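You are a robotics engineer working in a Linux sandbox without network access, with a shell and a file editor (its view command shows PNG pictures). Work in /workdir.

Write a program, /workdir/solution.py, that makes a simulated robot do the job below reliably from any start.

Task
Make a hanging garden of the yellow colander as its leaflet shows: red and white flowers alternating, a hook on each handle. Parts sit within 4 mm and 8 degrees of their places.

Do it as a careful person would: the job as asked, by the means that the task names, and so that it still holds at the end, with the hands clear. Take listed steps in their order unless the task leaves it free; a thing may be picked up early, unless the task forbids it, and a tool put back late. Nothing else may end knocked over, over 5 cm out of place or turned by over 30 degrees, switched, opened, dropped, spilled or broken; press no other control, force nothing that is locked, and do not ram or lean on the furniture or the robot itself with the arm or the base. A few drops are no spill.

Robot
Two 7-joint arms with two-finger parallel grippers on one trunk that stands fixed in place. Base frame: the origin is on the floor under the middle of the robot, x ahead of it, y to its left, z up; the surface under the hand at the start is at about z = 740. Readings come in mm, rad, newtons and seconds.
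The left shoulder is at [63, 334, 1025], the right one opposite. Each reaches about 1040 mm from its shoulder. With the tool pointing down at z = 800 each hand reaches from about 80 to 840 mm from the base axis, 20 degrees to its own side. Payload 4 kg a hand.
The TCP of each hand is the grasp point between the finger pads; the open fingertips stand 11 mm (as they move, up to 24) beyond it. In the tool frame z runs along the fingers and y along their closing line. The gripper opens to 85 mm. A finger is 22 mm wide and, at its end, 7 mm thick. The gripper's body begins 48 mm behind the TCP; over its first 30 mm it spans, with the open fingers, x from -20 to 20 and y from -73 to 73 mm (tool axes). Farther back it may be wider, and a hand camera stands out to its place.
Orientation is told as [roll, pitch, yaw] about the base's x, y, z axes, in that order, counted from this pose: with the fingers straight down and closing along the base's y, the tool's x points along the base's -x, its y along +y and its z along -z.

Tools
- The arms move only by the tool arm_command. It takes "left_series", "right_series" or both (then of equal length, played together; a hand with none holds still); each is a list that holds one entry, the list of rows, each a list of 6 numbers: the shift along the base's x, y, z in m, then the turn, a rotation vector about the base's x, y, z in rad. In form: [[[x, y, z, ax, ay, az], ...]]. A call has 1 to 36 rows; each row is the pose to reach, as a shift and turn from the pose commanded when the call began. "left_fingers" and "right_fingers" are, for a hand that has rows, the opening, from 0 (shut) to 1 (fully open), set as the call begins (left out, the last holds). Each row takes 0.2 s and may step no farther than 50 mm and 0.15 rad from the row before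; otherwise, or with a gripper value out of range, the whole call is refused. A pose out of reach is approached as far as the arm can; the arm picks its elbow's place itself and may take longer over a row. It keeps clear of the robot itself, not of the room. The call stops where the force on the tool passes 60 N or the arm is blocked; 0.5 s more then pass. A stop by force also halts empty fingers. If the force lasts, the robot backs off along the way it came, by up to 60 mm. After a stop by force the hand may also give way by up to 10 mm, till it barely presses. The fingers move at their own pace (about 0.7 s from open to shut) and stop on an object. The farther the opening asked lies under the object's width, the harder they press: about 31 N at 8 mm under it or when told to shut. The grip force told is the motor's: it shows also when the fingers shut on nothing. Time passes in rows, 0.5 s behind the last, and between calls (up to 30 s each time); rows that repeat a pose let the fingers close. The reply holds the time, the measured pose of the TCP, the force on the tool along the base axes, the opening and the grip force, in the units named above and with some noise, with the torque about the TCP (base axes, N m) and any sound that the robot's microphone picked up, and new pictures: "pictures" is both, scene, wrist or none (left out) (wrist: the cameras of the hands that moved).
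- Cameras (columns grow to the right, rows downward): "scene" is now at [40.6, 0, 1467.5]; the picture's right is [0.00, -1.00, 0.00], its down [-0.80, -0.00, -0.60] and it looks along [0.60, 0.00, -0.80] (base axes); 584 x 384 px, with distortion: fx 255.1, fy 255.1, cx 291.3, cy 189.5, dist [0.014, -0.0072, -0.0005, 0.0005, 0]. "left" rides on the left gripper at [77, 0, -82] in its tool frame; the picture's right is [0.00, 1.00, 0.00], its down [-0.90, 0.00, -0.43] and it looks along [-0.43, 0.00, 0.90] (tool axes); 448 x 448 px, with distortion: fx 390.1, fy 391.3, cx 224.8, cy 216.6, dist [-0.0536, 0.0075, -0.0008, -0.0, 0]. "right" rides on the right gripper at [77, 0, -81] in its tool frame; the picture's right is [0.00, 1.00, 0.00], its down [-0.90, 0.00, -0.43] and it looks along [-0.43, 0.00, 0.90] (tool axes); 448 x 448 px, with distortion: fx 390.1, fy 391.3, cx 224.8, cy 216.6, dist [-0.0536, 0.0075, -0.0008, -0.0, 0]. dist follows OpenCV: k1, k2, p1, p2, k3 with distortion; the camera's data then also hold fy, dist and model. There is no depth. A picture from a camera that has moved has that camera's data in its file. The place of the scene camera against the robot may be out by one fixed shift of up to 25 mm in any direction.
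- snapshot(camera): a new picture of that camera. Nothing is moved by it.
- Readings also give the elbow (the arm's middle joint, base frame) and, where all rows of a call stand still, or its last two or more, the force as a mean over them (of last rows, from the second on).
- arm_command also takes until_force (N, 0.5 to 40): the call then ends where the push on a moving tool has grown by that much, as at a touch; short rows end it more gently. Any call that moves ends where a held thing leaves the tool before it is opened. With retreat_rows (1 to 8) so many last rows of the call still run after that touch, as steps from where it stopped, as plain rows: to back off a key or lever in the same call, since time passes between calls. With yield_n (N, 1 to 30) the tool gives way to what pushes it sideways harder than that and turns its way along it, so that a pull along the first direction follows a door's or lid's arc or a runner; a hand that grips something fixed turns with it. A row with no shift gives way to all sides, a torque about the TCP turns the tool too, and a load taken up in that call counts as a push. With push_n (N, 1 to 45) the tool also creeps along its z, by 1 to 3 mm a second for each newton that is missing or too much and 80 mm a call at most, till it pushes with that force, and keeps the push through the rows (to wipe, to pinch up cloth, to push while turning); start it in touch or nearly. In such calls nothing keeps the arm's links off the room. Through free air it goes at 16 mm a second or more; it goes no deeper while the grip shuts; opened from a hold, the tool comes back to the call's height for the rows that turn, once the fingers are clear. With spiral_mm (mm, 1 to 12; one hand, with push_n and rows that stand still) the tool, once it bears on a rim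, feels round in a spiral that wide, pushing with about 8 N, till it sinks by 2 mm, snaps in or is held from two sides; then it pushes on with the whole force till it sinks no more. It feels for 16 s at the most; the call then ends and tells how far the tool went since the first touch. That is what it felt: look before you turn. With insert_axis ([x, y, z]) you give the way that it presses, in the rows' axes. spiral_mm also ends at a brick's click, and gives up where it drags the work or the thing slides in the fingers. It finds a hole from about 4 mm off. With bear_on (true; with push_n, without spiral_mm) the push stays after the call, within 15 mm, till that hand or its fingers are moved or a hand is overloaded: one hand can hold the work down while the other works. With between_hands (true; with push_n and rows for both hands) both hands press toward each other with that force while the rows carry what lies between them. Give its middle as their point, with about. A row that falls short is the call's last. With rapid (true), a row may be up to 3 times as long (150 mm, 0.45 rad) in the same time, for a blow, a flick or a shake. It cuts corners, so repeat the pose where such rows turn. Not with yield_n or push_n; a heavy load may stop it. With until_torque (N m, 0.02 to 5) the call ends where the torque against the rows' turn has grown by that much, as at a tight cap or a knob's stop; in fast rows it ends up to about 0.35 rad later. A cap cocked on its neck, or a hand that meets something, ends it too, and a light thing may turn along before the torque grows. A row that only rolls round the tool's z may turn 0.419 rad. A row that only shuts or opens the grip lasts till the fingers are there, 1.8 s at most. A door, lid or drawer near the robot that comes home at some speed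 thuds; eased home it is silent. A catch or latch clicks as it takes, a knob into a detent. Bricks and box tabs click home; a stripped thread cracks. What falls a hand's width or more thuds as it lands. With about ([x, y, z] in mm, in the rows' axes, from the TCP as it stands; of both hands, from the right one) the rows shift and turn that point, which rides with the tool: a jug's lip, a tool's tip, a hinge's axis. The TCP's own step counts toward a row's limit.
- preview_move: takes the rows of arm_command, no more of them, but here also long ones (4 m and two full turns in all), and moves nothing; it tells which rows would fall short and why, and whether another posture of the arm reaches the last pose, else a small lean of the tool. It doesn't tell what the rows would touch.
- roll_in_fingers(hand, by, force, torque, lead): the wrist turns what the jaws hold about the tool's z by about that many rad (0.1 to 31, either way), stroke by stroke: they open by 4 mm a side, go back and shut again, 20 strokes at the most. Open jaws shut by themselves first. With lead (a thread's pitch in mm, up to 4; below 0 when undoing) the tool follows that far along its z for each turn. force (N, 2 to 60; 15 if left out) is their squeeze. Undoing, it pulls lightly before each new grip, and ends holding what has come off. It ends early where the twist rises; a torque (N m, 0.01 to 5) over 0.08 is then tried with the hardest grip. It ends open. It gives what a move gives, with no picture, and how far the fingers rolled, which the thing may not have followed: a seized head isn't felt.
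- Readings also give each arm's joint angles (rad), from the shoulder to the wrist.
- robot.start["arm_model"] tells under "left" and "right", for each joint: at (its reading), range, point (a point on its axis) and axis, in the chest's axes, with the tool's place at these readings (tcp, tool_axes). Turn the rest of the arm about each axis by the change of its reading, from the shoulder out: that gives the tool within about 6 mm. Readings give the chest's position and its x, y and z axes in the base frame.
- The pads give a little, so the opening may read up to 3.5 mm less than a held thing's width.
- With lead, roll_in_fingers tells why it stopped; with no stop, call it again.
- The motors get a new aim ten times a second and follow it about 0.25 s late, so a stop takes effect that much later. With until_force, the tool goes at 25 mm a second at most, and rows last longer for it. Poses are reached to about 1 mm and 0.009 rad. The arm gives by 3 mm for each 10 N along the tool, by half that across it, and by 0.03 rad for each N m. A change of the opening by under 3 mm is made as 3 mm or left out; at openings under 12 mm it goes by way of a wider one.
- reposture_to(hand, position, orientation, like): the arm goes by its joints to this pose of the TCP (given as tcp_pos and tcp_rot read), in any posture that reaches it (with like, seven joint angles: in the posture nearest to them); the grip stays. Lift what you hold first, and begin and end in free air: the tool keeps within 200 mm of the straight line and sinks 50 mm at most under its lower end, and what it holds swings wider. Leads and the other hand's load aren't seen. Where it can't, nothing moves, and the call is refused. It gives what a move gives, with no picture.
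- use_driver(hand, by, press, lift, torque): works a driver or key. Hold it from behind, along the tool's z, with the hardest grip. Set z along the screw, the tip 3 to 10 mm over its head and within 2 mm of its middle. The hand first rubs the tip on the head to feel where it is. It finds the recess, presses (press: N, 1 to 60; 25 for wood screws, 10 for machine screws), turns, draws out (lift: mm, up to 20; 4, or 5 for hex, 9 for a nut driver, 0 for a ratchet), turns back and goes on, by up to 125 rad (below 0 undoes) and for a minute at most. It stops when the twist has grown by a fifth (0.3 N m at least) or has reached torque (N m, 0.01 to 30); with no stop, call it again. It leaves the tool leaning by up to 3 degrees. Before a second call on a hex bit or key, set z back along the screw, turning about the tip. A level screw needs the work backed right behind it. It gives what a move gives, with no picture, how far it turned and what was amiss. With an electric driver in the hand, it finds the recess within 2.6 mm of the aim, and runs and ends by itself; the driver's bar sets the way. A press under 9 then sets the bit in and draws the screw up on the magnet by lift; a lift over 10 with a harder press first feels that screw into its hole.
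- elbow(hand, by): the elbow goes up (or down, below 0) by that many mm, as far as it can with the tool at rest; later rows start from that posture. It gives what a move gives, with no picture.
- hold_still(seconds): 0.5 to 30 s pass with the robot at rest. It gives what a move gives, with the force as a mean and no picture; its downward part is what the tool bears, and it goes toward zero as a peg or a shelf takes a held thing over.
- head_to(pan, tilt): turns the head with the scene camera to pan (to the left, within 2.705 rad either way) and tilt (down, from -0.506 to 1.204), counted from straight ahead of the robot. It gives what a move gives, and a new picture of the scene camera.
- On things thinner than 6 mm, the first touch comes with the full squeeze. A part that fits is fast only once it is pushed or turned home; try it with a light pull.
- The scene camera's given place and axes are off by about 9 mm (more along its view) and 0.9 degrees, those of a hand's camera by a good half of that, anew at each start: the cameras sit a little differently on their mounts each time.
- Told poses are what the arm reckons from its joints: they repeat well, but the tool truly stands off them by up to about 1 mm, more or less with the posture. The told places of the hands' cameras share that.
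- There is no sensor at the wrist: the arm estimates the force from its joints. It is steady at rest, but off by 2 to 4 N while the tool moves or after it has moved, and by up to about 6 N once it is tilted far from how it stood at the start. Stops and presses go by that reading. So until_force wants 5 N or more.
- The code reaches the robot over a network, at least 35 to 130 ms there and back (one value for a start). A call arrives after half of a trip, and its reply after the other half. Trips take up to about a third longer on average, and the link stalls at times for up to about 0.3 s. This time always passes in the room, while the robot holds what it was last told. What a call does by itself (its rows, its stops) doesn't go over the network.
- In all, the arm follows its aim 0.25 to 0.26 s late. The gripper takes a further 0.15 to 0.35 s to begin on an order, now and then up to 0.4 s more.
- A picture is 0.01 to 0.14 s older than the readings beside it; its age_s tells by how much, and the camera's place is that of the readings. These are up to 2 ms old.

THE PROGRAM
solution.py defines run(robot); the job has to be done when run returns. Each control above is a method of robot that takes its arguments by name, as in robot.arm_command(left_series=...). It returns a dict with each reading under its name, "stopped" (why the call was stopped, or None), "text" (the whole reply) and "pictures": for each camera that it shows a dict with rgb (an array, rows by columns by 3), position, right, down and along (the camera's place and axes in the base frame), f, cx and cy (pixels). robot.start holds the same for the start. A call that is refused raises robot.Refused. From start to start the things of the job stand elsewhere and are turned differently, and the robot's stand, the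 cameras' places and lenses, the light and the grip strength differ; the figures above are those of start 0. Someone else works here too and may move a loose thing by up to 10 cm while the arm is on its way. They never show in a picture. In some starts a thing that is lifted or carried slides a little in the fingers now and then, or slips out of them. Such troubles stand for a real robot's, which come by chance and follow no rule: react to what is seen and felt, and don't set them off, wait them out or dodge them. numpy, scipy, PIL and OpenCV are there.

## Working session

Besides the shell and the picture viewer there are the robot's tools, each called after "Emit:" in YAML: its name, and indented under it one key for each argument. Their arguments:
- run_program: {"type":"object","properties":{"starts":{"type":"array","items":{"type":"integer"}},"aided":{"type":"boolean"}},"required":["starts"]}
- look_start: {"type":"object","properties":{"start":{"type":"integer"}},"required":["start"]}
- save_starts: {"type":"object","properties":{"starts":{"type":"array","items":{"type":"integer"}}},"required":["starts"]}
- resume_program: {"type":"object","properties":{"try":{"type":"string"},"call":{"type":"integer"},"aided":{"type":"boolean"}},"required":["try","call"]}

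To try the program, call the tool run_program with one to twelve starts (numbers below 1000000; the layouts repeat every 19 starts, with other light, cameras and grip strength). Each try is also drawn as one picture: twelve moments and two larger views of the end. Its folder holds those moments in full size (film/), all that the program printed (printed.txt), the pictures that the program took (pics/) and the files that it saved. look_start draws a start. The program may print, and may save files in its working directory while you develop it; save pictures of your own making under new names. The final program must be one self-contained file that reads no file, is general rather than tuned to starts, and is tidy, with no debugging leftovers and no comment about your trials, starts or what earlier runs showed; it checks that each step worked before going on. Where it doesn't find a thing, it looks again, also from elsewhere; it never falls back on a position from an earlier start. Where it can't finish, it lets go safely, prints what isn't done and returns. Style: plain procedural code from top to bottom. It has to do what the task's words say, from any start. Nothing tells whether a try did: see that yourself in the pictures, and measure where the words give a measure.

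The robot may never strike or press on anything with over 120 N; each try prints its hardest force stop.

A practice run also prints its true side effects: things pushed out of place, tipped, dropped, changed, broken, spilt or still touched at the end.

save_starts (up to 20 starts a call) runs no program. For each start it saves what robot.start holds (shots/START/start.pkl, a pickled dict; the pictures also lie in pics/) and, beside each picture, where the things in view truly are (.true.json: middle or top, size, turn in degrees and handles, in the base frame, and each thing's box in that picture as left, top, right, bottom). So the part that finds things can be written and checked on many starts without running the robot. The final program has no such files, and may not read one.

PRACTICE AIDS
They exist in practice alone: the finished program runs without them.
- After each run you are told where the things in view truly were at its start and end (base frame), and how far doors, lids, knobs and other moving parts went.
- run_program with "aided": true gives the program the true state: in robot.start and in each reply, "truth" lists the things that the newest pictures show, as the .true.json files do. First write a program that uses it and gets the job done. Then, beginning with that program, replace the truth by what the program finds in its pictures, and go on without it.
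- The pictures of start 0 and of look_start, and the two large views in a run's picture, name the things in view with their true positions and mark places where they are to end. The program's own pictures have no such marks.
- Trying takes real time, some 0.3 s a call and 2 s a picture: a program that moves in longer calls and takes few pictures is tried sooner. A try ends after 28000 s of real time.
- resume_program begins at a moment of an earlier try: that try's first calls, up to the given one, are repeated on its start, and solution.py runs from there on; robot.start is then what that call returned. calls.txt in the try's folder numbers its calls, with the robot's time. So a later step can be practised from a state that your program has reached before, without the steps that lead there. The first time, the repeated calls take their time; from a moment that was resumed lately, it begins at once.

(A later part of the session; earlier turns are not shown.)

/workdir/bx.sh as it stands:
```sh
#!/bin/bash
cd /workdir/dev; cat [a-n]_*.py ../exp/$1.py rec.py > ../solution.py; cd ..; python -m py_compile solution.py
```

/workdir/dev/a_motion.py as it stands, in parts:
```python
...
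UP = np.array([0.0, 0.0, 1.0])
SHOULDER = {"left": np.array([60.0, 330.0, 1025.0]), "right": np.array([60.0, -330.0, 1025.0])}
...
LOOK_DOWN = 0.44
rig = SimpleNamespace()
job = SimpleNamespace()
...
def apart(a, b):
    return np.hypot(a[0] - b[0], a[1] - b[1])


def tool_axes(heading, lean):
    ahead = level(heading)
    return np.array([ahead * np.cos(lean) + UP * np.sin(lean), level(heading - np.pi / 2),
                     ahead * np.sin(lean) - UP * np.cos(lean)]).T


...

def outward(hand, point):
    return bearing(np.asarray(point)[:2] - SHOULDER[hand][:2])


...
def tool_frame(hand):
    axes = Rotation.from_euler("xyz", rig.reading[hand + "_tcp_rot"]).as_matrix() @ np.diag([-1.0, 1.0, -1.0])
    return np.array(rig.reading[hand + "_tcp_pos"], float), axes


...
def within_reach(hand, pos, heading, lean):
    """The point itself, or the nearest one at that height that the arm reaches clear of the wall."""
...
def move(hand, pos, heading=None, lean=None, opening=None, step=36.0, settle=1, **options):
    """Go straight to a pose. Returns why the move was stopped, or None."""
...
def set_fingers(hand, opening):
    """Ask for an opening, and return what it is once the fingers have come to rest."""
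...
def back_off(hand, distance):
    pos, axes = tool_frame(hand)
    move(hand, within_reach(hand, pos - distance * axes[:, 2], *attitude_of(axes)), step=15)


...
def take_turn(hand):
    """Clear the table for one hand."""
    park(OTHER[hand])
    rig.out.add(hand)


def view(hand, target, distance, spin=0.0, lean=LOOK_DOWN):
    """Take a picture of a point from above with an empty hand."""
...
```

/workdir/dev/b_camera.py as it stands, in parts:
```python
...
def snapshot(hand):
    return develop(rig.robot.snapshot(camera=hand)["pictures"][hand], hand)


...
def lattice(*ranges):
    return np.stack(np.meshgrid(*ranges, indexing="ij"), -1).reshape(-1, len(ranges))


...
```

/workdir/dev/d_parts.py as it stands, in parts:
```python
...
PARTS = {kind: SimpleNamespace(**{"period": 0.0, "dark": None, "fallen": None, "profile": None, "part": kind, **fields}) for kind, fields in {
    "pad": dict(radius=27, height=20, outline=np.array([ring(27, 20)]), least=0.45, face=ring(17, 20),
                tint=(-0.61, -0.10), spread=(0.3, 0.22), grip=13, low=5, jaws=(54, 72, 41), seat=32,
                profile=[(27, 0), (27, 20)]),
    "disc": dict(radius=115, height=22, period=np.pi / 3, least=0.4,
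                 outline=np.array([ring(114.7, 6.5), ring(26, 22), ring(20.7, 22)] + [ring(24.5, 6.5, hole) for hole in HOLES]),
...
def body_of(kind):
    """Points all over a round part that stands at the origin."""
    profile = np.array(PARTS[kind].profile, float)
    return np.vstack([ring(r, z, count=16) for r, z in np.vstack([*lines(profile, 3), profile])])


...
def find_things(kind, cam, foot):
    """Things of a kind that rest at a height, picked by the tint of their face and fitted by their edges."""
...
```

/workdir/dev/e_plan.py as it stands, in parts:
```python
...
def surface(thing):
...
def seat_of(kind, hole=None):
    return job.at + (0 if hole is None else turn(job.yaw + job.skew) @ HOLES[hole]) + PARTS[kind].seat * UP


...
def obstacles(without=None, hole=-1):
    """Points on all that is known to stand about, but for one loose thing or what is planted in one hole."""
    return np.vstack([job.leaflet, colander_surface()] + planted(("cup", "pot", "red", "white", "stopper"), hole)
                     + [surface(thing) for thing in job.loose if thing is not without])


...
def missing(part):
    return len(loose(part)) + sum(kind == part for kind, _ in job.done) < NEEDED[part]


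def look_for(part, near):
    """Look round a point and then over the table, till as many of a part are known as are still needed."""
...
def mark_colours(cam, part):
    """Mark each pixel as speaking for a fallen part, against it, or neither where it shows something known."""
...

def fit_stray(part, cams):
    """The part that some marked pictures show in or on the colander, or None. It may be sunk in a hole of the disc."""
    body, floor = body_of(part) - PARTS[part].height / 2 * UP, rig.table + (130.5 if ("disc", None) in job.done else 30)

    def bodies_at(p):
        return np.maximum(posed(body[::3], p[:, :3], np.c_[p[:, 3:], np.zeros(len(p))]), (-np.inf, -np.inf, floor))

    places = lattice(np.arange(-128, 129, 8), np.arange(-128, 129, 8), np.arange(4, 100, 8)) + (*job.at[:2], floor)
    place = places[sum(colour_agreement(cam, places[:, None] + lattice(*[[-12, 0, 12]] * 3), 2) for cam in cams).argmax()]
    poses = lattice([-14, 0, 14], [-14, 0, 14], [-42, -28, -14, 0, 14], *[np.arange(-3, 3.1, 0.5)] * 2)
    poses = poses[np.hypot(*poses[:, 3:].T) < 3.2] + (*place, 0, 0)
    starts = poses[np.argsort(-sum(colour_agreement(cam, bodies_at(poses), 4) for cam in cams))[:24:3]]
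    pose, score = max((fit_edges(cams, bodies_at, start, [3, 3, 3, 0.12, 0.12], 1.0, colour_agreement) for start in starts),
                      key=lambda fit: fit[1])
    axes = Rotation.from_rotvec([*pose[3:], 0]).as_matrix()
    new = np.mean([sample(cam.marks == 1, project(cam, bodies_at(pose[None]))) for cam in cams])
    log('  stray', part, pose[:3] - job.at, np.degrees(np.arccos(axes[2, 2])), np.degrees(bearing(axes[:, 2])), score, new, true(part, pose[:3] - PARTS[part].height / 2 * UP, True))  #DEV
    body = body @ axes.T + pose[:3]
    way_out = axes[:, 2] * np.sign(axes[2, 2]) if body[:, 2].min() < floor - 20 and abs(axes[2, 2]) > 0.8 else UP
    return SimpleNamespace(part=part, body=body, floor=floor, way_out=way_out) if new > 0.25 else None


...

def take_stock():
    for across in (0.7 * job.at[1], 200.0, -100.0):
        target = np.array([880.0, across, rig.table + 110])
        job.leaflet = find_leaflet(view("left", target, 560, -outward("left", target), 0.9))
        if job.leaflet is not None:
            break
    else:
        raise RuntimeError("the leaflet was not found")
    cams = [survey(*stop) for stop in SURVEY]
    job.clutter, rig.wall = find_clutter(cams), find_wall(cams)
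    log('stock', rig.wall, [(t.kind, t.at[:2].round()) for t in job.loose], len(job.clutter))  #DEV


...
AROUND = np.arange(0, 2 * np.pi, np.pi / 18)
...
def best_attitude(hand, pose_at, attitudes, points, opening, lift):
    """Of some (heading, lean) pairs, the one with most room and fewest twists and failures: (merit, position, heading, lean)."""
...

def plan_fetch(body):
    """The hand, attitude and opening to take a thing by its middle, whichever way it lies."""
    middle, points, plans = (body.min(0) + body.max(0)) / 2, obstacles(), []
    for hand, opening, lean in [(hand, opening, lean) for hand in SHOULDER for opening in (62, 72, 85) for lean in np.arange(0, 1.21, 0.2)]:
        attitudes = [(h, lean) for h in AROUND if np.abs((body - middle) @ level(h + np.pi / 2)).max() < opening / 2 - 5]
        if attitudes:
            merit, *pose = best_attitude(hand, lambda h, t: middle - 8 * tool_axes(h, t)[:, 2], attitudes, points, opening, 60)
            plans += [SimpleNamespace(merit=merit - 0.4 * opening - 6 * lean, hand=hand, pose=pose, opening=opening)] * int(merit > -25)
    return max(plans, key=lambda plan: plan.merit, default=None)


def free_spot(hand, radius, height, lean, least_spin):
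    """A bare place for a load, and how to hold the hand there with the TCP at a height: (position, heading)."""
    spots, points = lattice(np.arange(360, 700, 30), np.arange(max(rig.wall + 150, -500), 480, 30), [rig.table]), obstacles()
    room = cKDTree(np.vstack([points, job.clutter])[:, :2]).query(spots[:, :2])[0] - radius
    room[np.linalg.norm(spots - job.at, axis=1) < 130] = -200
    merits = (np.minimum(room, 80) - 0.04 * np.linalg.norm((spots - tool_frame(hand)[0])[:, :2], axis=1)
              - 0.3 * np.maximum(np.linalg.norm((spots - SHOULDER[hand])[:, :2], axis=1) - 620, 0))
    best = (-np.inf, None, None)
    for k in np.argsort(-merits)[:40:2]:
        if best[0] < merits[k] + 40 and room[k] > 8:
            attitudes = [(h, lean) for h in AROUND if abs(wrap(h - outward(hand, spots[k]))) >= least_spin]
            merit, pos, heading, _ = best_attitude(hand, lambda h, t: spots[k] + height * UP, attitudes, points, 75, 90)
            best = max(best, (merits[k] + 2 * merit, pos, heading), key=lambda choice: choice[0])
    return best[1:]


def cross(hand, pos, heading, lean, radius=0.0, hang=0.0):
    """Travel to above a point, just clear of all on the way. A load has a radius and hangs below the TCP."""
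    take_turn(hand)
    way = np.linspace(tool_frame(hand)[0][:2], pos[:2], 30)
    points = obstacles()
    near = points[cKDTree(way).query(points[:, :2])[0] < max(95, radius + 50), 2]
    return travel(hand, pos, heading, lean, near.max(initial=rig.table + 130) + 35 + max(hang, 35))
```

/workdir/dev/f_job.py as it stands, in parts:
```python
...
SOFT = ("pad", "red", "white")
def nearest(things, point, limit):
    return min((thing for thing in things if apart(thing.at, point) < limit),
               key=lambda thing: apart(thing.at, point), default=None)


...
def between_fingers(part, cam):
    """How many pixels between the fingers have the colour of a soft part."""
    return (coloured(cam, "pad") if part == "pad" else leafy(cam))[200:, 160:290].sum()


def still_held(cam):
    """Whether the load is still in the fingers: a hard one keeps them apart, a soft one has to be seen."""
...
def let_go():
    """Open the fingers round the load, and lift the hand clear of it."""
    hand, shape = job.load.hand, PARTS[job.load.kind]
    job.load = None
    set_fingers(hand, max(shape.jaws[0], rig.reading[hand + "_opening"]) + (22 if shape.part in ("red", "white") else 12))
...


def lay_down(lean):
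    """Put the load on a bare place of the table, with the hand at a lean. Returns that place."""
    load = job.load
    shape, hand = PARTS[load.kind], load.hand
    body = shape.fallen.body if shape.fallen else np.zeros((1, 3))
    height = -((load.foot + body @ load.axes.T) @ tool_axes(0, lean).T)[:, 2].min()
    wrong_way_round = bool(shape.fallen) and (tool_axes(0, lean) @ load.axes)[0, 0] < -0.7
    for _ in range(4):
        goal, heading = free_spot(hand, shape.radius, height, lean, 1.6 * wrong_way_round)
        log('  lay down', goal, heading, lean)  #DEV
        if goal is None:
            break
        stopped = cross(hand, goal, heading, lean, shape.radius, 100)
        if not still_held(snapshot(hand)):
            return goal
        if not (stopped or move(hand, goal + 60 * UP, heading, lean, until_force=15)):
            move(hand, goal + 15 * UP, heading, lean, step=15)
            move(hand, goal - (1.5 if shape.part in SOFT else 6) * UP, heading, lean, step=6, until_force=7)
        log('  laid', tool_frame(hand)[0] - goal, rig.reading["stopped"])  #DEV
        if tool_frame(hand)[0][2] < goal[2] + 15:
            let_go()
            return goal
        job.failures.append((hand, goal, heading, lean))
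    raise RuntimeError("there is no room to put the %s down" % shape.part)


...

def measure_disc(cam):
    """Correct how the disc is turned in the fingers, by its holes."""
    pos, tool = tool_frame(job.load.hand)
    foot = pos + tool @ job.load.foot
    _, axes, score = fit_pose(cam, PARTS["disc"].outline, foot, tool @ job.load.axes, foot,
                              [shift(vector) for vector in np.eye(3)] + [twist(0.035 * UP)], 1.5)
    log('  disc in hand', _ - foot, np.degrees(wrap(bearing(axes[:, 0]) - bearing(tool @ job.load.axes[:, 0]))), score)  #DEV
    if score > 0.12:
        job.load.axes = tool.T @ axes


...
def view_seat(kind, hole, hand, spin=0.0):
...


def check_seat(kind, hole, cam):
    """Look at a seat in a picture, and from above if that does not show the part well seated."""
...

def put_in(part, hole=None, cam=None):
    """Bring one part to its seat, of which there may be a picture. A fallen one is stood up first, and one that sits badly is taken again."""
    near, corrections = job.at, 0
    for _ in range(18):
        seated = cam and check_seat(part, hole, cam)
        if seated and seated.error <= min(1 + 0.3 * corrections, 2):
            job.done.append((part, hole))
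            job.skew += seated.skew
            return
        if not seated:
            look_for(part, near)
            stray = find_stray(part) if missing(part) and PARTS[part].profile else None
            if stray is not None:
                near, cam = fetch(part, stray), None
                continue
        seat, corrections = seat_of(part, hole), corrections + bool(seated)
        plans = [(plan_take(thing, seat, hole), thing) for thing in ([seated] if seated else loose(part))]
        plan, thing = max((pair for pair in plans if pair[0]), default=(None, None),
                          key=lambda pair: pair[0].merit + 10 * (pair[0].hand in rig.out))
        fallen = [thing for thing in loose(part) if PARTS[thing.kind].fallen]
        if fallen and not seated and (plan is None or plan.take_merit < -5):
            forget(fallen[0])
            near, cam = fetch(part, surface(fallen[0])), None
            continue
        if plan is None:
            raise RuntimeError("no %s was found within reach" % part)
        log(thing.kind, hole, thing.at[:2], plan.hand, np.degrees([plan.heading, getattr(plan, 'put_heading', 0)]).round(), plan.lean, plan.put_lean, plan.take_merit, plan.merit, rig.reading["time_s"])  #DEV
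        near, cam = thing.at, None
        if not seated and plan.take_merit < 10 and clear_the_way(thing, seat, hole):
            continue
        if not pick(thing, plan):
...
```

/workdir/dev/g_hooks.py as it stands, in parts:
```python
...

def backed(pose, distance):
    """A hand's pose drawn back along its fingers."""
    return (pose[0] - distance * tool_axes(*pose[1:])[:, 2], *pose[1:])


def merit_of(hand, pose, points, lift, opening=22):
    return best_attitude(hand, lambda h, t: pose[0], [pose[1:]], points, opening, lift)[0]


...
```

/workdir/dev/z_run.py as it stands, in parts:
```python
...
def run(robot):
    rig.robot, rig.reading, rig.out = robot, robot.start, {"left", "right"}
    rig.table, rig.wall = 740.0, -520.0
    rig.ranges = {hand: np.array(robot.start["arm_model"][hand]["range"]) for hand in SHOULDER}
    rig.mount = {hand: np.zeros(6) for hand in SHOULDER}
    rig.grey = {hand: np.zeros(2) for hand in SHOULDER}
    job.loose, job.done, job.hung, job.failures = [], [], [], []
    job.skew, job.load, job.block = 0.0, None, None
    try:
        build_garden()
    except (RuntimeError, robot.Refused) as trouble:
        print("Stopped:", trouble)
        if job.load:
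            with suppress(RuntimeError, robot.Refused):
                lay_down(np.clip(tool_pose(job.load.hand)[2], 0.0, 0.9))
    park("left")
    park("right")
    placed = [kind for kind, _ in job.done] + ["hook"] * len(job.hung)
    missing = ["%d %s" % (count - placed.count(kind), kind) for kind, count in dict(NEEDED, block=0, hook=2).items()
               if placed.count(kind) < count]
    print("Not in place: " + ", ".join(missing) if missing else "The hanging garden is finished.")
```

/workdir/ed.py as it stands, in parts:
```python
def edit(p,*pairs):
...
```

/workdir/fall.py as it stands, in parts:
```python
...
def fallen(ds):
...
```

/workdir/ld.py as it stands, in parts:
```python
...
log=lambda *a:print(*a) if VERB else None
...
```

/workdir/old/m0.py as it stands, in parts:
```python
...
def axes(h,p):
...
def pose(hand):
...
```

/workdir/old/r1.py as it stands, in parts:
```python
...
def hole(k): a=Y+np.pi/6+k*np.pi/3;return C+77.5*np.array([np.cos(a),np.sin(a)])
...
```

```bash
cd /workdir; cp -r dev dev_bak_035; python - <<'E'
from ed import edit
edit('dev/e_plan.py',
('''    """The part that some marked pictures show in or on the colander, or None. It may be sunk in a hole of the disc."""
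    body, floor = body_of(part) - PARTS[part].height / 2 * UP, rig.table + (130.5 if ("disc", None) in job.done else 30)
''','''    """Points on the part that some marked pictures show over a floor in the colander, or None. It may be sunk in a hole."""
    body = body_of(part) - PARTS[part].height / 2 * UP
'''),
('def fit_stray(part, cams):','def fit_stray(part, cams, floor):'),
('    body = body @ axes.T + pose[:3]\n','def take_stock','''    return body @ axes.T + pose[:3] if new > 0.25 else None


'''),
('def plan_fetch(body):','def free_spot','''def plan_fetch(body, floor):
    """The hand, pose and opening to take a thing by the middle of what shows of it over a floor, whichever way it lies."""
    shown = body[body[:, 2] > floor]
    middle, points, plans = (shown.min(0) + shown.max(0)) / 2, obstacles(), []

    def width(heading, lean):
        x, y, _ = ((shown - middle) @ tool_axes(heading, lean)).T
        return 2 * np.abs(y[np.abs(x) < 14]).max(initial=0)

    for hand in SHOULDER:
        for opening, lean, beyond in lattice([62, 72, 85], np.arange(0, 1.21, 0.2), [15, 6]):
            beyond = min(beyond, (middle[2] - floor - 2 - 11 * np.sin(lean)) / np.cos(lean))
            attitudes = [(h, lean) for h in AROUND if width(h, lean) < opening - 9]
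            merit, *pose = best_attitude(hand, lambda h, t: middle + (beyond - 22) * tool_axes(h, t)[:, 2], attitudes, points,
                                         opening, 60) if attitudes else [-np.inf]
            if merit > -12:
                plans.append(SimpleNamespace(merit=merit - 0.4 * opening - 6 * lean + 1.5 * beyond, hand=hand, pose=pose,
                                             opening=opening, width=width(*pose[1:])))
    return max(plans, key=lambda plan: plan.merit, default=None)


'''))
edit('dev/f_job.py',
('def lay_down(lean):','def measure_disc','''def lay_down(lean, slack=15):
    """Put the load on a bare place of the table, with the hand at a lean. It may touch some mm early. Returns that place."""
    load = job.load
    shape, hand = PARTS[load.kind], load.hand
    body = shape.fallen.body if shape.fallen else np.zeros((1, 3))
    height = -((load.foot + body @ load.axes.T) @ tool_axes(0, lean).T)[:, 2].min()
    wrong_way_round = bool(shape.fallen) and (tool_axes(0, lean) @ load.axes)[0, 0] < -0.7
    for attempt in range(4):
        goal, heading = free_spot(hand, shape.radius, height, lean, 1.6 * wrong_way_round)
        log('  lay down', goal, heading, lean)  #DEV
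        if goal is None:
            break
        stopped = cross(hand, goal, heading, lean, shape.radius, 100)
        if not still_held(snapshot(hand)):
            return goal
        if not (stopped or move(hand, goal + (45 + slack) * UP, heading, lean, until_force=15)):
            move(hand, goal - (1.5 if shape.part in SOFT else 6) * UP, heading, lean, step=6, until_force=7)
        log('  laid', tool_frame(hand)[0] - goal, rig.reading["stopped"])  #DEV
        if tool_frame(hand)[0][2] < goal[2] + slack + 20 * attempt:
            let_go()
            return goal
        job.failures.append((hand, goal, heading, lean))
    raise RuntimeError("there is no room to put the %s down" % shape.part)


def fetch(part, body, floor):
    """Bring a part that lies anyhow, given as points on it, to a bare place. Returns where to look for it then."""
    plan = plan_fetch(body, floor)
    log('FETCH', part, plan)  #DEV
    if plan is None:
        raise RuntimeError("the fallen %s is out of reach" % part)
    hand, (pos, *attitude), before = plan.hand, plan.pose, backed(plan.pose, 65)
    take_turn(hand)
    set_fingers(hand, plan.opening)
    if not (cross(hand, *before) or move(hand, within_reach(hand, *before), *attitude, until_force=10)):
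        move(hand, pos, *attitude, step=8, until_force=8)
    log('  reached', tool_frame(hand)[0] - pos, rig.reading["stopped"])  #DEV
    if np.linalg.norm(tool_frame(hand)[0] - pos) < 9 and set_fingers(hand, min(plan.width - 5, 41) * (part in SOFT)) > 10:
        tool = tool_axes(*attitude)
        log('  grip', rig.reading[hand + "_opening"], rig.reading[hand + "_gripper_force"])  #DEV
        job.load = SimpleNamespace(kind=part, hand=hand, foot=(body[:, 2].min() - pos[2]) * tool[2], axes=tool.T, width=14,
                                   colour=part in SOFT and between_fingers(part, snapshot(hand)))
        move(hand, pos + 60 * UP, step=12, settle=0)
        return lay_down(attitude[1], 60)
    set_fingers(hand, plan.opening)
    back_off(hand, 50)
    job.failures.append((hand, pos, *attitude))
    return pos


'''),
('def put_in(part, hole=None, cam=None):','        seat, corrections =','''def search_garden(part):
    """Look at the colander from all round for a lost part and take it off, unless it is a pot that has found a hole.

    Returns where to look for it then, or None if it is not there.
    """
    hand = min(SHOULDER, key=lambda hand: apart(SHOULDER[hand], job.at))
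    cam = view_seat(part, None, hand)
    pots = find_things(part, cam, seat_of(part)[2]) if part == "pot" else []
    job.done += [(part, hole) for hole in range(6) if (part, hole) not in job.done and nearest(pots, seat_of(part, hole), 3)]
    if not missing(part):
        return job.at
    floor = rig.table + (130.5 if ("disc", None) in job.done else 30)
    body = fit_stray(part, [mark_colours(view(hand, job.at + 150 * UP, 340, spin, lean), part)
                            for spin, lean in ((0, 1.0), (0, LOOK_DOWN), (1.6, -0.1), (0, -0.1), (-1.6, -0.1))], floor)
    return None if body is None else fetch(part, body, floor)


def put_in(part, hole=None, cam=None):
    """Bring one part to its seat, of which there may be a picture. A fallen one is stood up first, and one that sits badly is taken again."""
    near, corrections = job.at, 0
    for _ in range(18):
        seated = cam and check_seat(part, hole, cam)
        if seated and seated.error <= min(1 + 0.3 * corrections, 2):
            job.done.append((part, hole))
            job.skew += seated.skew
        if (part, hole) in job.done:
            return
        if not seated:
            look_for(part, near)
            near = search_garden(part) if missing(part) and PARTS[part].profile else None
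            if near is not None:
                cam = view_seat(part, hole, min(rig.out))
                continue
'''),
('fetch(part, surface(fallen[0])), None','fetch(part, surface(fallen[0]), rig.table), None'))
edit('dev/z_run.py',('0.0, 0.9))','0.0, 0.9), 100)'))
# move backed() to the motion part
edit('dev/g_hooks.py',('def backed(pose, distance):','def merit_of',''))
edit('dev/a_motion.py',('def outward(hand, point):','''def backed(pose, distance):
    """A hand's pose drawn back along its fingers."""
    return (pose[0] - distance * tool_axes(*pose[1:])[:, 2], *pose[1:])


def outward(hand, point):'''))
E
cat ed.py; grep -n "def fit_stray" -A28 dev/e_plan.py; cat ld.py fall.py | head -70
```

```text
def edit(p,*pairs):
    p='/workdir/'+p; s=open(p).read()
    for pr in pairs:
        if len(pr)==2:
            a,b=pr; assert s.count(a)>=1,(p,a); s=s.replace(a,b)
        else:
            a,z,b=pr; i=s.index(a); j=s.index(z,i) if z else len(s); s=s[:i]+b+s[j:]
    open(p,'w').write(s)
151:def fit_stray(part, cams, floor):
152-    """Points on the part that some marked pictures show over a floor in the colander, or None. It may be sunk in a hole."""
153-    body = body_of(part) - PARTS[part].height / 2 * UP
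154-
155-    def bodies_at(p):
156-        return np.maximum(posed(body[::3], p[:, :3], np.c_[p[:, 3:], np.zeros(len(p))]), (-np.inf, -np.inf, floor))
157-
158-    places = lattice(np.arange(-128, 129, 8), np.arange(-128, 129, 8), np.arange(4, 100, 8)) + (*job.at[:2], floor)
159-    place = places[sum(colour_agreement(cam, places[:, None] + lattice(*[[-12, 0, 12]] * 3), 2) for cam in cams).argmax()]
160-    poses = lattice([-14, 0, 14], [-14, 0, 14], [-42, -28, -14, 0, 14], *[np.arange(-3, 3.1, 0.5)] * 2)
161-    poses = poses[np.hypot(*poses[:, 3:].T) < 3.2] + (*place, 0, 0)
162-    starts = poses[np.argsort(-sum(colour_agreement(cam, bodies_at(poses), 4) for cam in cams))[:24:3]]
163-    pose, score = max((fit_edges(cams, bodies_at, start, [3, 3, 3, 0.12, 0.12], 1.0, colour_agreement) for start in starts),
164-                      key=lambda fit: fit[1])
165-    axes = Rotation.from_rotvec([*pose[3:], 0]).as_matrix()
166-    new = np.mean([sample(cam.marks == 1, project(cam, bodies_at(pose[None]))) for cam in cams])
167-    log('  stray', part, pose[:3] - job.at, np.degrees(np.arccos(axes[2, 2])), np.degrees(bearing(axes[:, 2])), score, new, true(part, pose[:3] - PARTS[part].height / 2 * UP, True))  #DEV
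168-    return body @ axes.T + pose[:3] if new > 0.25 else None
169-
170-
171-def take_stock():
172-    for across in (0.7 * job.at[1], 200.0, -100.0):
173-        target = np.array([880.0, across, rig.table + 110])
174-        job.leaflet = find_leaflet(view("left", target, 560, -outward("left", target), 0.9))
175-        if job.leaflet is not None:
176-            break
177-    else:
178-        raise RuntimeError("the leaflet was not found")
179-    cams = [survey(*stop) for stop in SURVEY]
import sys,glob
from lg import *
np.set_printoptions(precision=2,suppress=True,linewidth=200)
for f in sorted(glob.glob('/workdir/dev/[a-n]_*.py')): exec(compile(open(f).read(),f,'exec'))
rig.table=740.; rig.wall=-520.
log=lambda *a:print(*a) if VERB else None
VERB=[]
true=lambda *a:""
rig.mount={};rig.grey={}
def grey_of(P):
    im=np.vstack([p['rgb'][:290:4,::4].reshape(-1,3) for p in P]).astype(float)+8
    uv=np.log(im[:,[0,2]]/im[:,[1]]); return np.median(uv[(np.abs(uv).max(1)<0.35)&(im.max(1)<230)],0)
_D=None
def cams_of(s,h):
    global _D
    if _D is None: _D=pickle.load(open('/workdir/cache.pkl','rb'))
    if h not in _D[s]: return []
    d=_D[s][h]; rig.mount[h]=d['mount']; rig.grey[h]=grey_of(d['P'][:6])
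    return [develop(p,h) for p in d['P']]
STARTS=[95,96,97,98,99,100,101,102,103,104,105,106,107,108,109,110,130,112,113,134]
def draw(im,cam,curves,col=(0,255,255),k=1):
    for q in project(cam,curves).reshape(-1,2): cv2.circle(im,tuple(int(round((v+.5)*k-.5)) for v in q),1,col,-1)
def big(cam,k=1): return cv2.resize(cam.rgb[:,:,::-1].copy(),None,fx=k,fy=k,interpolation=cv2.INTER_CUBIC)
from ld import *
import re,pickle,os
def cam_at(L,S,i):
    r=L[i][2]; h,p=list(r['pictures'].items())[0]
    st=S[i][1]; rig.mount=st['mount']; rig.grey=st['grey']; rig.table=st['table']
    return develop(p,h)
def run_of(d):
    L=load(d); S,J=pickle.load(open(d+'/states.pkl','rb')); return L,S,J
def fallen(ds):
    out=[]
    for d in ds:
        L,S,J=run_of(d)
        for l in open(d+'/log.txt'):
            m=re.match(r'(\d+) pic (\S+) \((.*?)\) (\S+) (\S+)',l)
            if m: out.append(SimpleNamespace(d=d[-2:],i=int(m[1]),kind=m[2],c=np.array(m[3].split(','),float),yaw=float(m[4]),tilt=int(m[5]),cam=cam_at(L,S,int(m[1])),truth=L[int(m[1])][2]['truth'],table=rig.table))
    return out
def crop(cam,c,half=65,size=300):
    q=project(cam,c); h=int(390*half/np.linalg.norm(c-cam.at))
    return cv2.resize(cv2.getRectSubPix(big(cam),(2*h,2*h),tuple(map(float,q))),(size,size),interpolation=cv2.INTER_CUBIC)
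def reading_at(L,i):
    while 'left_tcp_rot' not in L[i][2]: i-=1
    rig.reading=L[i][2]
```

```bash
cd /workdir; python - <<'E'
from ed import edit
edit('dev/f_job.py',('''            near = search_garden(part) if missing(part) and PARTS[part].profile else None
            if near is not None:
                cam = view_seat(part, hole, min(rig.out))
''','''            taken_to = search_garden(part) if missing(part) and PARTS[part].profile else None
            if taken_to is not None:
                near, cam = taken_to, view_seat(part, hole, min(rig.out))
'''))
edit('exp/e8.py',('0.0, 0.9))','0.0, 0.9), 100)'))
E
./bx.sh e8; python -m pyflakes solution.py 2>&1 | head; cat rs.py ds.py
```

```text
python3.13: No module named pyflakes
import sys,glob,re
n=sys.argv[1]; pat=sys.argv[2] if len(sys.argv)>2 else r'LOST|STOP|ASIDE|looked|lay|laid|REFUSED|seen None|lying|upturned'
for d in sorted(glob.glob('/workdir/runs/%03d_*'%int(n)),key=lambda d:int(d.split('start')[1])):
    print('==',d.split('/')[-1],'L',int(d.split('start')[1])%19)
    for l in open(d+'/log.txt'):
        if re.search(pat,l) and 'held thing left' not in l: print('  ',l.rstrip()[:int(sys.argv[3]) if len(sys.argv)>3 else 150])
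import sys,re
pat=r'DROP|stray|FETCH|reached|LOST|STOP|ASIDE|lay down|REFUSED|seen None|^\d+ (lying|upturned|pad|disc|cup|pot|red|white|stopper)'
if len(sys.argv)>4: pat=sys.argv[4]
lo,hi=(int(sys.argv[2]),int(sys.argv[3])) if len(sys.argv)>3 else (0,1e9)
for l in open('/workdir/runs/%s/log.txt'%sys.argv[1]):
    if lo<=int(l.split()[0])<=hi and re.search(pat,l) and 'held thing left' not in l:
        l=re.sub(r'\((merit|hand|pose|opening), ','(',l); l=re.sub(r'(\d+)\.\d(?!\d)',r'\1',l); l=re.sub(r'stopped in row.*force.*','force',l)
        print(l.rstrip()[:125])
```

Emit:
run_program:
  starts: [1,2,3,5,7,9]
  aided: true

```text
start 1: the program ran to its end; ended at 2915 s after 1479 calls; force stops 0; side effects: none; picture: runs/036_start1/film.png
truly, at the start (base frame, mm): yellow colander middle [546.0, 30.0, 805.0], turned -81.0 degrees; blue cup stopper middle [748.0, 36.0, 756.0], turned -25.0 degrees; cork pot disc middle [528.0, 359.0, 751.0], turned 104.0 degrees; clay watering cup middle [800.0, 347.0, 780.0], turned 60.0 degrees; round drain pad middle [890.0, 322.0, 750.0], turned -141.0 degrees; white flower plug middle [855.0, -310.0, 788.0], turned -58.0 degrees; red flower plug middle [431.0, -418.0, 788.0], turned -167.0 degrees; little clay pot middle [524.0, -198.0, 767.0], turned -85.0 degrees; white flower plug middle [450.0, -294.0, 788.0], turned -71.0 degrees; little clay pot middle [665.0, -516.0, 767.0], turned -43.0 degrees; red flower plug middle [576.0, -558.0, 788.0], turned -39.0 degrees; little clay pot middle [532.0, -311.0, 767.0], turned -78.0 degrees; large steel hook middle [756.0, -294.0, 770.0], turned -92.0 degrees; little clay pot middle [716.0, -184.0, 767.0], turned 51.0 degrees; red flower plug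 middle [628.0, -204.0, 788.0], turned 127.0 degrees; little clay pot middle [644.0, -293.0, 767.0], turned -97.0 degrees
truly, at the end (base frame, mm): yellow colander middle [548.0, 6.0, 805.0], turned -78.0 degrees; blue cup stopper middle [748.0, 36.0, 756.0], turned -25.0 degrees; cork pot disc middle [549.0, 5.0, 875.0], turned 42.0 degrees; clay watering cup middle [549.0, 3.0, 864.0], turned -151.0 degrees; white flower plug middle [601.0, -51.0, 882.0], turned 22.0 degrees; red flower plug middle [625.0, 21.0, 882.0], turned 173.0 degrees; little clay pot middle [573.0, 79.0, 857.0], turned -11.0 degrees; white flower plug middle [573.0, 80.0, 882.0], turned 10.0 degrees; little clay pot middle [474.0, -9.0, 857.0], turned -113.0 degrees; red flower plug middle [498.0, 64.0, 882.0], turned -47.0 degrees; little clay pot middle [524.0, -67.0, 857.0], turned 4.0 degrees; little clay pot middle [625.0, 21.0, 857.0], turned 96.0 degrees; red flower plug middle [603.0, -63.0, 762.0], turned -26.0 degrees; little clay pot middle [600.0, -52.0, 857.0], turned -15.0 degrees; little clay pot middle [497.0, 64.0, 857.0], turned -36.0 degrees; white flower plug middle [353.0, -49.0, 762.0], turned -99.0 degrees
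Stopped: no red was found within reach
Not in place: 1 red, 1 white, 1 stopper, 2 hook

start 2: the program ran to its end; ended at 1285 s after 709 calls; force stops 0; side effects: none; picture: runs/036_start2/film.png
truly, at the start (base frame, mm): yellow colander middle [566.0, 83.0, 805.0], turned 4.0 degrees; blue cup stopper middle [671.0, 316.0, 756.0], turned -89.0 degrees; cork pot disc middle [499.0, 370.0, 751.0], turned 2.0 degrees; clay watering cup middle [888.0, 319.0, 780.0], turned -108.0 degrees; white flower plug middle [654.0, -339.0, 788.0], turned 137.0 degrees; red flower plug middle [548.0, -366.0, 788.0], turned -162.0 degrees; little clay pot middle [600.0, -166.0, 767.0], turned -17.0 degrees; white flower plug middle [353.0, -61.0, 788.0], turned -79.0 degrees; little clay pot middle [345.0, -216.0, 767.0], turned -48.0 degrees; red flower plug middle [820.0, -426.0, 788.0], turned -103.0 degrees; little clay pot middle [451.0, -268.0, 767.0], turned -153.0 degrees; large steel hook middle [731.0, -251.0, 770.0], turned -81.0 degrees; little clay pot middle [699.0, -151.0, 767.0], turned -114.0 degrees; red flower plug middle [594.0, -257.0, 788.0], turned 113.0 degrees; little clay pot middle [847.0, -266.0, 767.0], turned 129.0 degrees; little clay pot middle [395.0, -366.0, 767.0], turned -48.0 degrees
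truly, at the end (base frame, mm): yellow colander middle [566.0, 83.0, 805.0], turned 5.0 degrees; blue cup stopper middle [671.0, 316.0, 756.0], turned -89.0 degrees; cork pot disc middle [566.0, 82.0, 875.0], turned -56.0 degrees; clay watering cup middle [566.0, 82.0, 864.0], turned -65.0 degrees; white flower plug middle [636.0, 49.0, 882.0], turned 175.0 degrees; red flower plug middle [572.0, 7.0, 882.0], turned -85.0 degrees; little clay pot middle [502.0, 39.0, 857.0], turned 42.0 degrees; white flower plug middle [646.0, 138.0, 762.0], turned 31.0 degrees; little clay pot middle [572.0, 6.0, 857.0], turned 42.0 degrees; red flower plug middle [496.0, 115.0, 882.0], turned -105.0 degrees; little clay pot middle [561.0, 159.0, 857.0], turned -51.0 degrees; little clay pot middle [629.0, 126.0, 857.0], turned -42.0 degrees; red flower plug middle [630.0, 126.0, 882.0], turned -180.0 degrees; little clay pot middle [636.0, 48.0, 857.0], turned 89.0 degrees; little clay pot middle [496.0, 115.0, 857.0], turned -48.0 degrees; white flower plug middle [561.0, 158.0, 882.0], turned -28.0 degrees
Stopped: the fallen white is out of reach
Not in place: 1 white, 1 stopper, 2 hook

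start 3: the program ran to its end; ended at 1112 s after 584 calls; force stops 0; side effects: none; picture: runs/036_start3/film.png
truly, at the start (base frame, mm): yellow colander middle [584.0, 60.0, 805.0], turned -90.0 degrees; blue cup stopper middle [747.0, 543.0, 756.0], turned 10.0 degrees; cork pot disc middle [495.0, 392.0, 751.0], turned -92.0 degrees; clay watering cup middle [753.0, 194.0, 780.0], turned -154.0 degrees; round drain pad middle [758.0, 391.0, 750.0], turned 127.0 degrees; white flower plug middle [412.0, -71.0, 788.0], turned -26.0 degrees; red flower plug middle [836.0, -376.0, 788.0], turned -171.0 degrees; little clay pot middle [565.0, -260.0, 767.0], turned -111.0 degrees; white flower plug middle [524.0, -347.0, 788.0], turned -3.0 degrees; little clay pot middle [891.0, -234.0, 767.0], turned 70.0 degrees; red flower plug middle [681.0, -148.0, 788.0], turned 117.0 degrees; little clay pot middle [327.0, 18.0, 767.0], turned 76.0 degrees; large steel hook middle [766.0, -207.0, 770.0], turned -98.0 degrees; little clay pot middle [646.0, -473.0, 767.0], turned -149.0 degrees; red flower plug middle [794.0, -479.0, 788.0], turned 99.0 degrees; little clay pot middle [679.0, -223.0, 767.0], turned -89.0 degrees
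truly, at the end (base frame, mm): yellow colander middle [579.0, 69.0, 805.0], turned -98.0 degrees; blue cup stopper middle [747.0, 543.0, 756.0], turned 10.0 degrees; cork pot disc middle [579.0, 70.0, 875.0], turned -98.0 degrees; clay watering cup middle [579.0, 71.0, 864.0], turned -163.0 degrees; round drain pad middle [578.0, 69.0, 782.0], turned -23.0 degrees; white flower plug middle [412.0, -71.0, 788.0], turned -26.0 degrees; red flower plug middle [836.0, -376.0, 788.0], turned -171.0 degrees; little clay pot middle [530.0, 11.0, 857.0], turned -141.0 degrees; white flower plug middle [524.0, -347.0, 788.0], turned -3.0 degrees; little clay pot middle [607.0, 1.0, 857.0], turned 141.0 degrees; red flower plug middle [681.0, -148.0, 788.0], turned 117.0 degrees; little clay pot middle [626.0, 131.0, 857.0], turned 178.0 degrees; large steel hook middle [766.0, -207.0, 770.0], turned -98.0 degrees; little clay pot middle [550.0, 143.0, 857.0], turned 173.0 degrees; red flower plug middle [794.0, -479.0, 788.0], turned 99.0 degrees; little clay pot middle [610.0, 102.0, 910.0], turned -173.0 degrees
Stopped: no pot was found within reach
Not in place: 1 pot, 3 red, 3 white, 1 stopper, 2 hook

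start 5: the program ran to its end; ended at 1314 s after 683 calls; force stops 0; side effects: cp pot3 is still touched; picture: runs/036_start5/film.png
truly, at the start (base frame, mm): yellow colander middle [421.0, -19.0, 805.0], turned -3.0 degrees; blue cup stopper middle [681.0, 296.0, 756.0], turned -110.0 degrees; cork pot disc middle [504.0, 354.0, 751.0], turned 5.0 degrees; clay watering cup middle [624.0, 157.0, 780.0], turned 135.0 degrees; round drain pad middle [865.0, 215.0, 750.0], turned 43.0 degrees; white flower plug middle [647.0, -284.0, 788.0], turned -68.0 degrees; red flower plug middle [601.0, -386.0, 788.0], turned -35.0 degrees; little clay pot middle [519.0, -333.0, 767.0], turned -79.0 degrees; white flower plug middle [489.0, -438.0, 788.0], turned 178.0 degrees; little clay pot middle [913.0, -345.0, 767.0], turned 95.0 degrees; red flower plug middle [666.0, -494.0, 788.0], turned 70.0 degrees; little clay pot middle [601.0, -201.0, 767.0], turned -111.0 degrees; large steel hook middle [756.0, -259.0, 770.0], turned -86.0 degrees; little clay pot middle [747.0, -144.0, 767.0], turned -108.0 degrees; red flower plug middle [779.0, -477.0, 788.0], turned -54.0 degrees; little clay pot middle [420.0, -264.0, 767.0], turned -166.0 degrees
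truly, at the end (base frame, mm): yellow colander middle [420.0, -18.0, 805.0], turned -3.0 degrees; blue cup stopper middle [681.0, 296.0, 756.0], turned -110.0 degrees; cork pot disc middle [420.0, -18.0, 875.0], turned -3.0 degrees; clay watering cup middle [421.0, -18.0, 864.0], turned 90.0 degrees; white flower plug middle [647.0, -284.0, 788.0], turned -68.0 degrees; red flower plug middle [601.0, -386.0, 788.0], turned -35.0 degrees; little clay pot middle [356.0, 24.0, 857.0], turned 56.0 degrees; white flower plug middle [489.0, -438.0, 788.0], turned 178.0 degrees; little clay pot middle [417.0, -96.0, 857.0], turned 146.0 degrees; red flower plug middle [666.0, -494.0, 788.0], turned 70.0 degrees; little clay pot middle [281.0, -577.0, 1089.0], turned -95.0 degrees; little clay pot middle [424.0, 60.0, 857.0], turned -156.0 degrees; red flower plug middle [779.0, -477.0, 788.0], turned -54.0 degrees; little clay pot middle [485.0, -59.0, 857.0], turned 133.0 degrees; little clay pot middle [488.0, 17.0, 857.0], turned 97.0 degrees; white flower plug middle [730.0, -604.0, 788.0], turned -162.0 degrees
Stopped: row 1 steps farther than a row can; nothing moved
Not in place: 1 pot, 3 red, 3 white, 1 stopper, 2 hook

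start 7: the program ran to its end; ended at 4519 s after 1649 calls; force stops 0; side effects: none; picture: runs/036_start7/film.png
truly, at the start (base frame, mm): yellow colander middle [547.0, 54.0, 805.0], turned -93.0 degrees; blue cup stopper middle [746.0, 103.0, 756.0], turned -177.0 degrees; cork pot disc middle [490.0, 434.0, 751.0], turned -114.0 degrees; clay watering cup middle [768.0, 336.0, 780.0], turned 55.0 degrees; round drain pad middle [820.0, 501.0, 750.0], turned -61.0 degrees; white flower plug middle [564.0, -351.0, 788.0], turned 18.0 degrees; red flower plug middle [388.0, -291.0, 788.0], turned -176.0 degrees; little clay pot middle [372.0, -156.0, 767.0], turned 156.0 degrees; white flower plug middle [665.0, -511.0, 788.0], turned -90.0 degrees; little clay pot middle [740.0, 22.0, 767.0], turned 65.0 degrees; red flower plug middle [627.0, -256.0, 788.0], turned -140.0 degrees; little clay pot middle [822.0, -319.0, 767.0], turned 43.0 degrees; large steel hook middle [731.0, -266.0, 770.0], turned -104.0 degrees; little clay pot middle [613.0, -162.0, 767.0], turned 91.0 degrees; red flower plug middle [407.0, -452.0, 788.0], turned 122.0 degrees; little clay pot middle [738.0, -147.0, 767.0], turned -103.0 degrees
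truly, at the end (base frame, mm): yellow colander middle [546.0, 58.0, 805.0], turned -93.0 degrees; blue cup stopper middle [746.0, 103.0, 756.0], turned -177.0 degrees; cork pot disc middle [545.0, 57.0, 875.0], turned -153.0 degrees; clay watering cup middle [555.0, 142.0, 892.0], turned 13.0 degrees; round drain pad middle [547.0, 57.0, 782.0], turned -102.0 degrees; white flower plug middle [564.0, -351.0, 788.0], turned 18.0 degrees; red flower plug middle [388.0, -291.0, 788.0], turned -176.0 degrees; little clay pot middle [372.0, -156.0, 767.0], turned 156.0 degrees; white flower plug middle [665.0, -511.0, 788.0], turned -90.0 degrees; little clay pot middle [740.0, 22.0, 767.0], turned 65.0 degrees; red flower plug middle [627.0, -256.0, 788.0], turned -140.0 degrees; little clay pot middle [822.0, -319.0, 767.0], turned 43.0 degrees; little clay pot middle [613.0, -162.0, 767.0], turned 91.0 degrees; red flower plug middle [407.0, -452.0, 788.0], turned 122.0 degrees; little clay pot middle [738.0, -147.0, 767.0], turned -103.0 degrees; little clay pot middle [528.0, -175.0, 767.0], turned 152.0 degrees
Stopped: the cup could not be put in
Not in place: 1 cup, 6 pot, 3 red, 3 white, 1 stopper, 2 hook

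start 9: the program ran to its end; ended at 952 s after 493 calls; force stops 0; side effects: cp pot1 is still touched; picture: runs/036_start9/film.png
truly, at the start (base frame, mm): yellow colander middle [510.0, -134.0, 805.0], turned 165.0 degrees; blue cup stopper middle [884.0, 152.0, 756.0], turned 153.0 degrees; cork pot disc middle [478.0, 231.0, 751.0], turned -65.0 degrees; clay watering cup middle [828.0, 325.0, 780.0], turned -173.0 degrees; round drain pad middle [707.0, 273.0, 750.0], turned -86.0 degrees; white flower plug middle [694.0, -576.0, 788.0], turned -95.0 degrees; red flower plug middle [497.0, -471.0, 788.0], turned -44.0 degrees; little clay pot middle [837.0, -508.0, 767.0], turned -78.0 degrees; white flower plug middle [592.0, -560.0, 788.0], turned -80.0 degrees; little clay pot middle [639.0, -341.0, 767.0], turned 96.0 degrees; red flower plug middle [416.0, -600.0, 788.0], turned -135.0 degrees; little clay pot middle [387.0, -356.0, 767.0], turned 15.0 degrees; large steel hook middle [734.0, -361.0, 770.0], turned -94.0 degrees; little clay pot middle [726.0, -685.0, 767.0], turned -120.0 degrees; red flower plug middle [688.0, -503.0, 788.0], turned -87.0 degrees; little clay pot middle [607.0, -433.0, 767.0], turned 42.0 degrees
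truly, at the end (base frame, mm): yellow colander middle [510.0, -134.0, 805.0], turned 165.0 degrees; blue cup stopper middle [884.0, 152.0, 756.0], turned 153.0 degrees; cork pot disc middle [511.0, -134.0, 875.0], turned -75.0 degrees; clay watering cup middle [512.0, -134.0, 864.0], turned -87.0 degrees; white flower plug middle [694.0, -576.0, 788.0], turned -95.0 degrees; red flower plug middle [497.0, -471.0, 788.0], turned -44.0 degrees; little clay pot middle [175.0, -377.0, 753.0], turned 153.0 degrees; white flower plug middle [592.0, -560.0, 788.0], turned -80.0 degrees; little clay pot middle [492.0, -209.0, 857.0], turned 176.0 degrees; red flower plug middle [416.0, -600.0, 788.0], turned -135.0 degrees; little clay pot middle [456.0, -79.0, 857.0], turned -14.0 degrees; little clay pot middle [531.0, -59.0, 857.0], turned 0.0 degrees; red flower plug middle [688.0, -503.0, 788.0], turned -87.0 degrees; little clay pot middle [586.0, -113.0, 857.0], turned 69.0 degrees; little clay pot middle [566.0, -188.0, 857.0], turned 96.0 degrees; white flower plug middle [808.0, -587.0, 788.0], turned 98.0 degrees
Stopped: no pot was found within reach
Not in place: 1 pot, 3 red, 3 white, 1 stopper, 2 hook
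```

```bash
cd /workdir; P='DROP|stray|FETCH|reached|LOST|STOP|lay down|laid|REFUSED|grip 1|^\d+ (lying|upturned)'; for s in 1 2 3; do echo == $s; python ds.py 036_start$s 0 9999 "$P" | head -48; done
```

```text
== 1
96   lay down [360 190 825] 5.06 0.30
102   laid [0 -0 -0] force
153   LOST disc 43.90
212 DROP cup [51 -38 150]
297   stray cup [41 -77 145] 67.31 -110.69 377.51 0.82 C[-0 3 2] tilt 73
297 FETCH cup ((18.45), (right), (([585 -49 902], 1.22, 0.00)), (62.00), (width, 43.17))
306   reached [-0 0 -0] None
309   lay down [360 160 791] 1.05 0.00
315   laid [0 0 -6] None
337 lying cup None [362 129] left [244 0] -0.25 1.23 19.81 13.33 693.90
349   lay down [510 280 810] 4.71 1.23
355   laid [0 -0 2] force
404 DROP pot [76 35 150]
481   stray pot [82 -5 141] 95.16 154.05 256.83 0.79 C[-9 12 -0] tilt 44
481 FETCH pot ((16.43), (left), (([626 29 895], 6.11, 0.00)), (72.00), (width, 57.67))
486   reached [-0 -0 -0] None
489   lay down [660 250 783] 6.11 0.00
494   laid [0 0 14] force
587   LOST pot 46.40
680 lying pot 1 [607 -467] right [112 0] 0.05 1.37 21.60 16.08 1337.10
693   lay down [360 160 784] 1.22 1.37
698 REFUSED right ([360 160 1017], 1.22, 1.37) (0.88, 0.28, -0.00, 2.05, -1.72, 0.26, 1.94) [0 0 0 2 0 -1 -0] it found no way
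702   laid [1 1 0] force
757 DROP red [-27 31 150]
832   stray red [27 29 162] 102.29 175.89 239.90 0.68 C[4 4 2] tilt 77
832 FETCH red ((-17.55), (right), (([572 60 904], 0.52, 0.00)), (85.00), (width, 66.13))
842   reached [0 -0 -0] None
846   lay down [360 160 771] 1.05 0.00
849   LOST red 40.70
935   stray red [30 30 161] 71.38 -11.06 264.08 0.70 C[7 3 3] tilt 72
935 FETCH red ((-1.05), (right), (([578 52 909], 0.52, 0.00)), (85.00), (width, 71.00))
945   reached [-0 0 -1] None
949   lay down [390 190 776] 1.05 0.00
952   LOST red 41.00
1035   stray red [38 31 161] 94.76 -167.71 261.97 0.69 C[4 5 3] tilt 73
1035 FETCH red ((9.36), (right), (([585 44 906], 0.52, 0.00)), (72.00), (width, 62.40))
1045   reached [0 0 0] None
1049   lay down [390 190 769] 1.05 0.00
1052   LOST red 41.00
1135   stray red [48 40 162] 114.38 -157.46 235.85 0.66 C[2 5 3] tilt 77
1135 FETCH red ((12.26), (right), (([595 42 908], 0.35, 0.00)), (62.00), (width, 51.41))
1145   reached [0 -0 0] None
1149   lay down [360 130 783] 1.05 0.00
1154   laid [0 0 -1] None
1223 DROP white [-72 11 150]
1340 lying red 2 [363 132] right [52 0] -0.25 1.13 25.85 19.97 2638.00
1346 lying red 2 [341 148] right [62 0] -0.05 1.33 25.91 20.03 2648.20
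1360   lay down [360 220 789] 1.40 1.33
== 2
153 DROP cup [-53 -61 150]
225   stray cup [-43 -70 172] 3.62 42.85 370.47 0.79 C[1 1 -2] tilt 0
225 FETCH cup ((23.58), (right), (([523 13 919], 0.70, 0.00)), (62.00), (width, 49.86))
234   reached [-0 -0 -0] None
237   lay down [360 199 787] 1.05 0.00
242   laid [0 0 1] force
275 lying cup None [395 243] left [222 0] -0.25 1.23 21.68 15.20 600.40
287   lay down [510 319 811] 4.71 1.23
293   laid [0 -0 1] force
479 REFUSED right ([491 29 1001], 0.70, 0.86) (0.67, 0.39, -0.00, 1.91, 1.22, 0.76, -1.93) [0 0 0 2 0 -0 -0] it found no way 
574 DROP white [68 48 150]
705 FETCH white None
== 3
100 DROP pad [28 -52 150]
304 DROP pot [-31 -76 150]
375   stray pot [-43 -66 143] 81.85 146.12 188.76 0.70 C[1 0 -3] tilt 43
375 FETCH pot ((14.34), (right), (([537 -0 898], 0.52, 0.00)), (85.00), (width, 74.56))
384   reached [-0 0 0] None
387   lay down [540 -188 780] 0.35 0.00
390   LOST pot 0.00
508 DROP pot [18 35 150]
581   stray pot [40 24 179] 84.64 148.54 63.49 0.23 C[-10 6 -8] tilt 11
```

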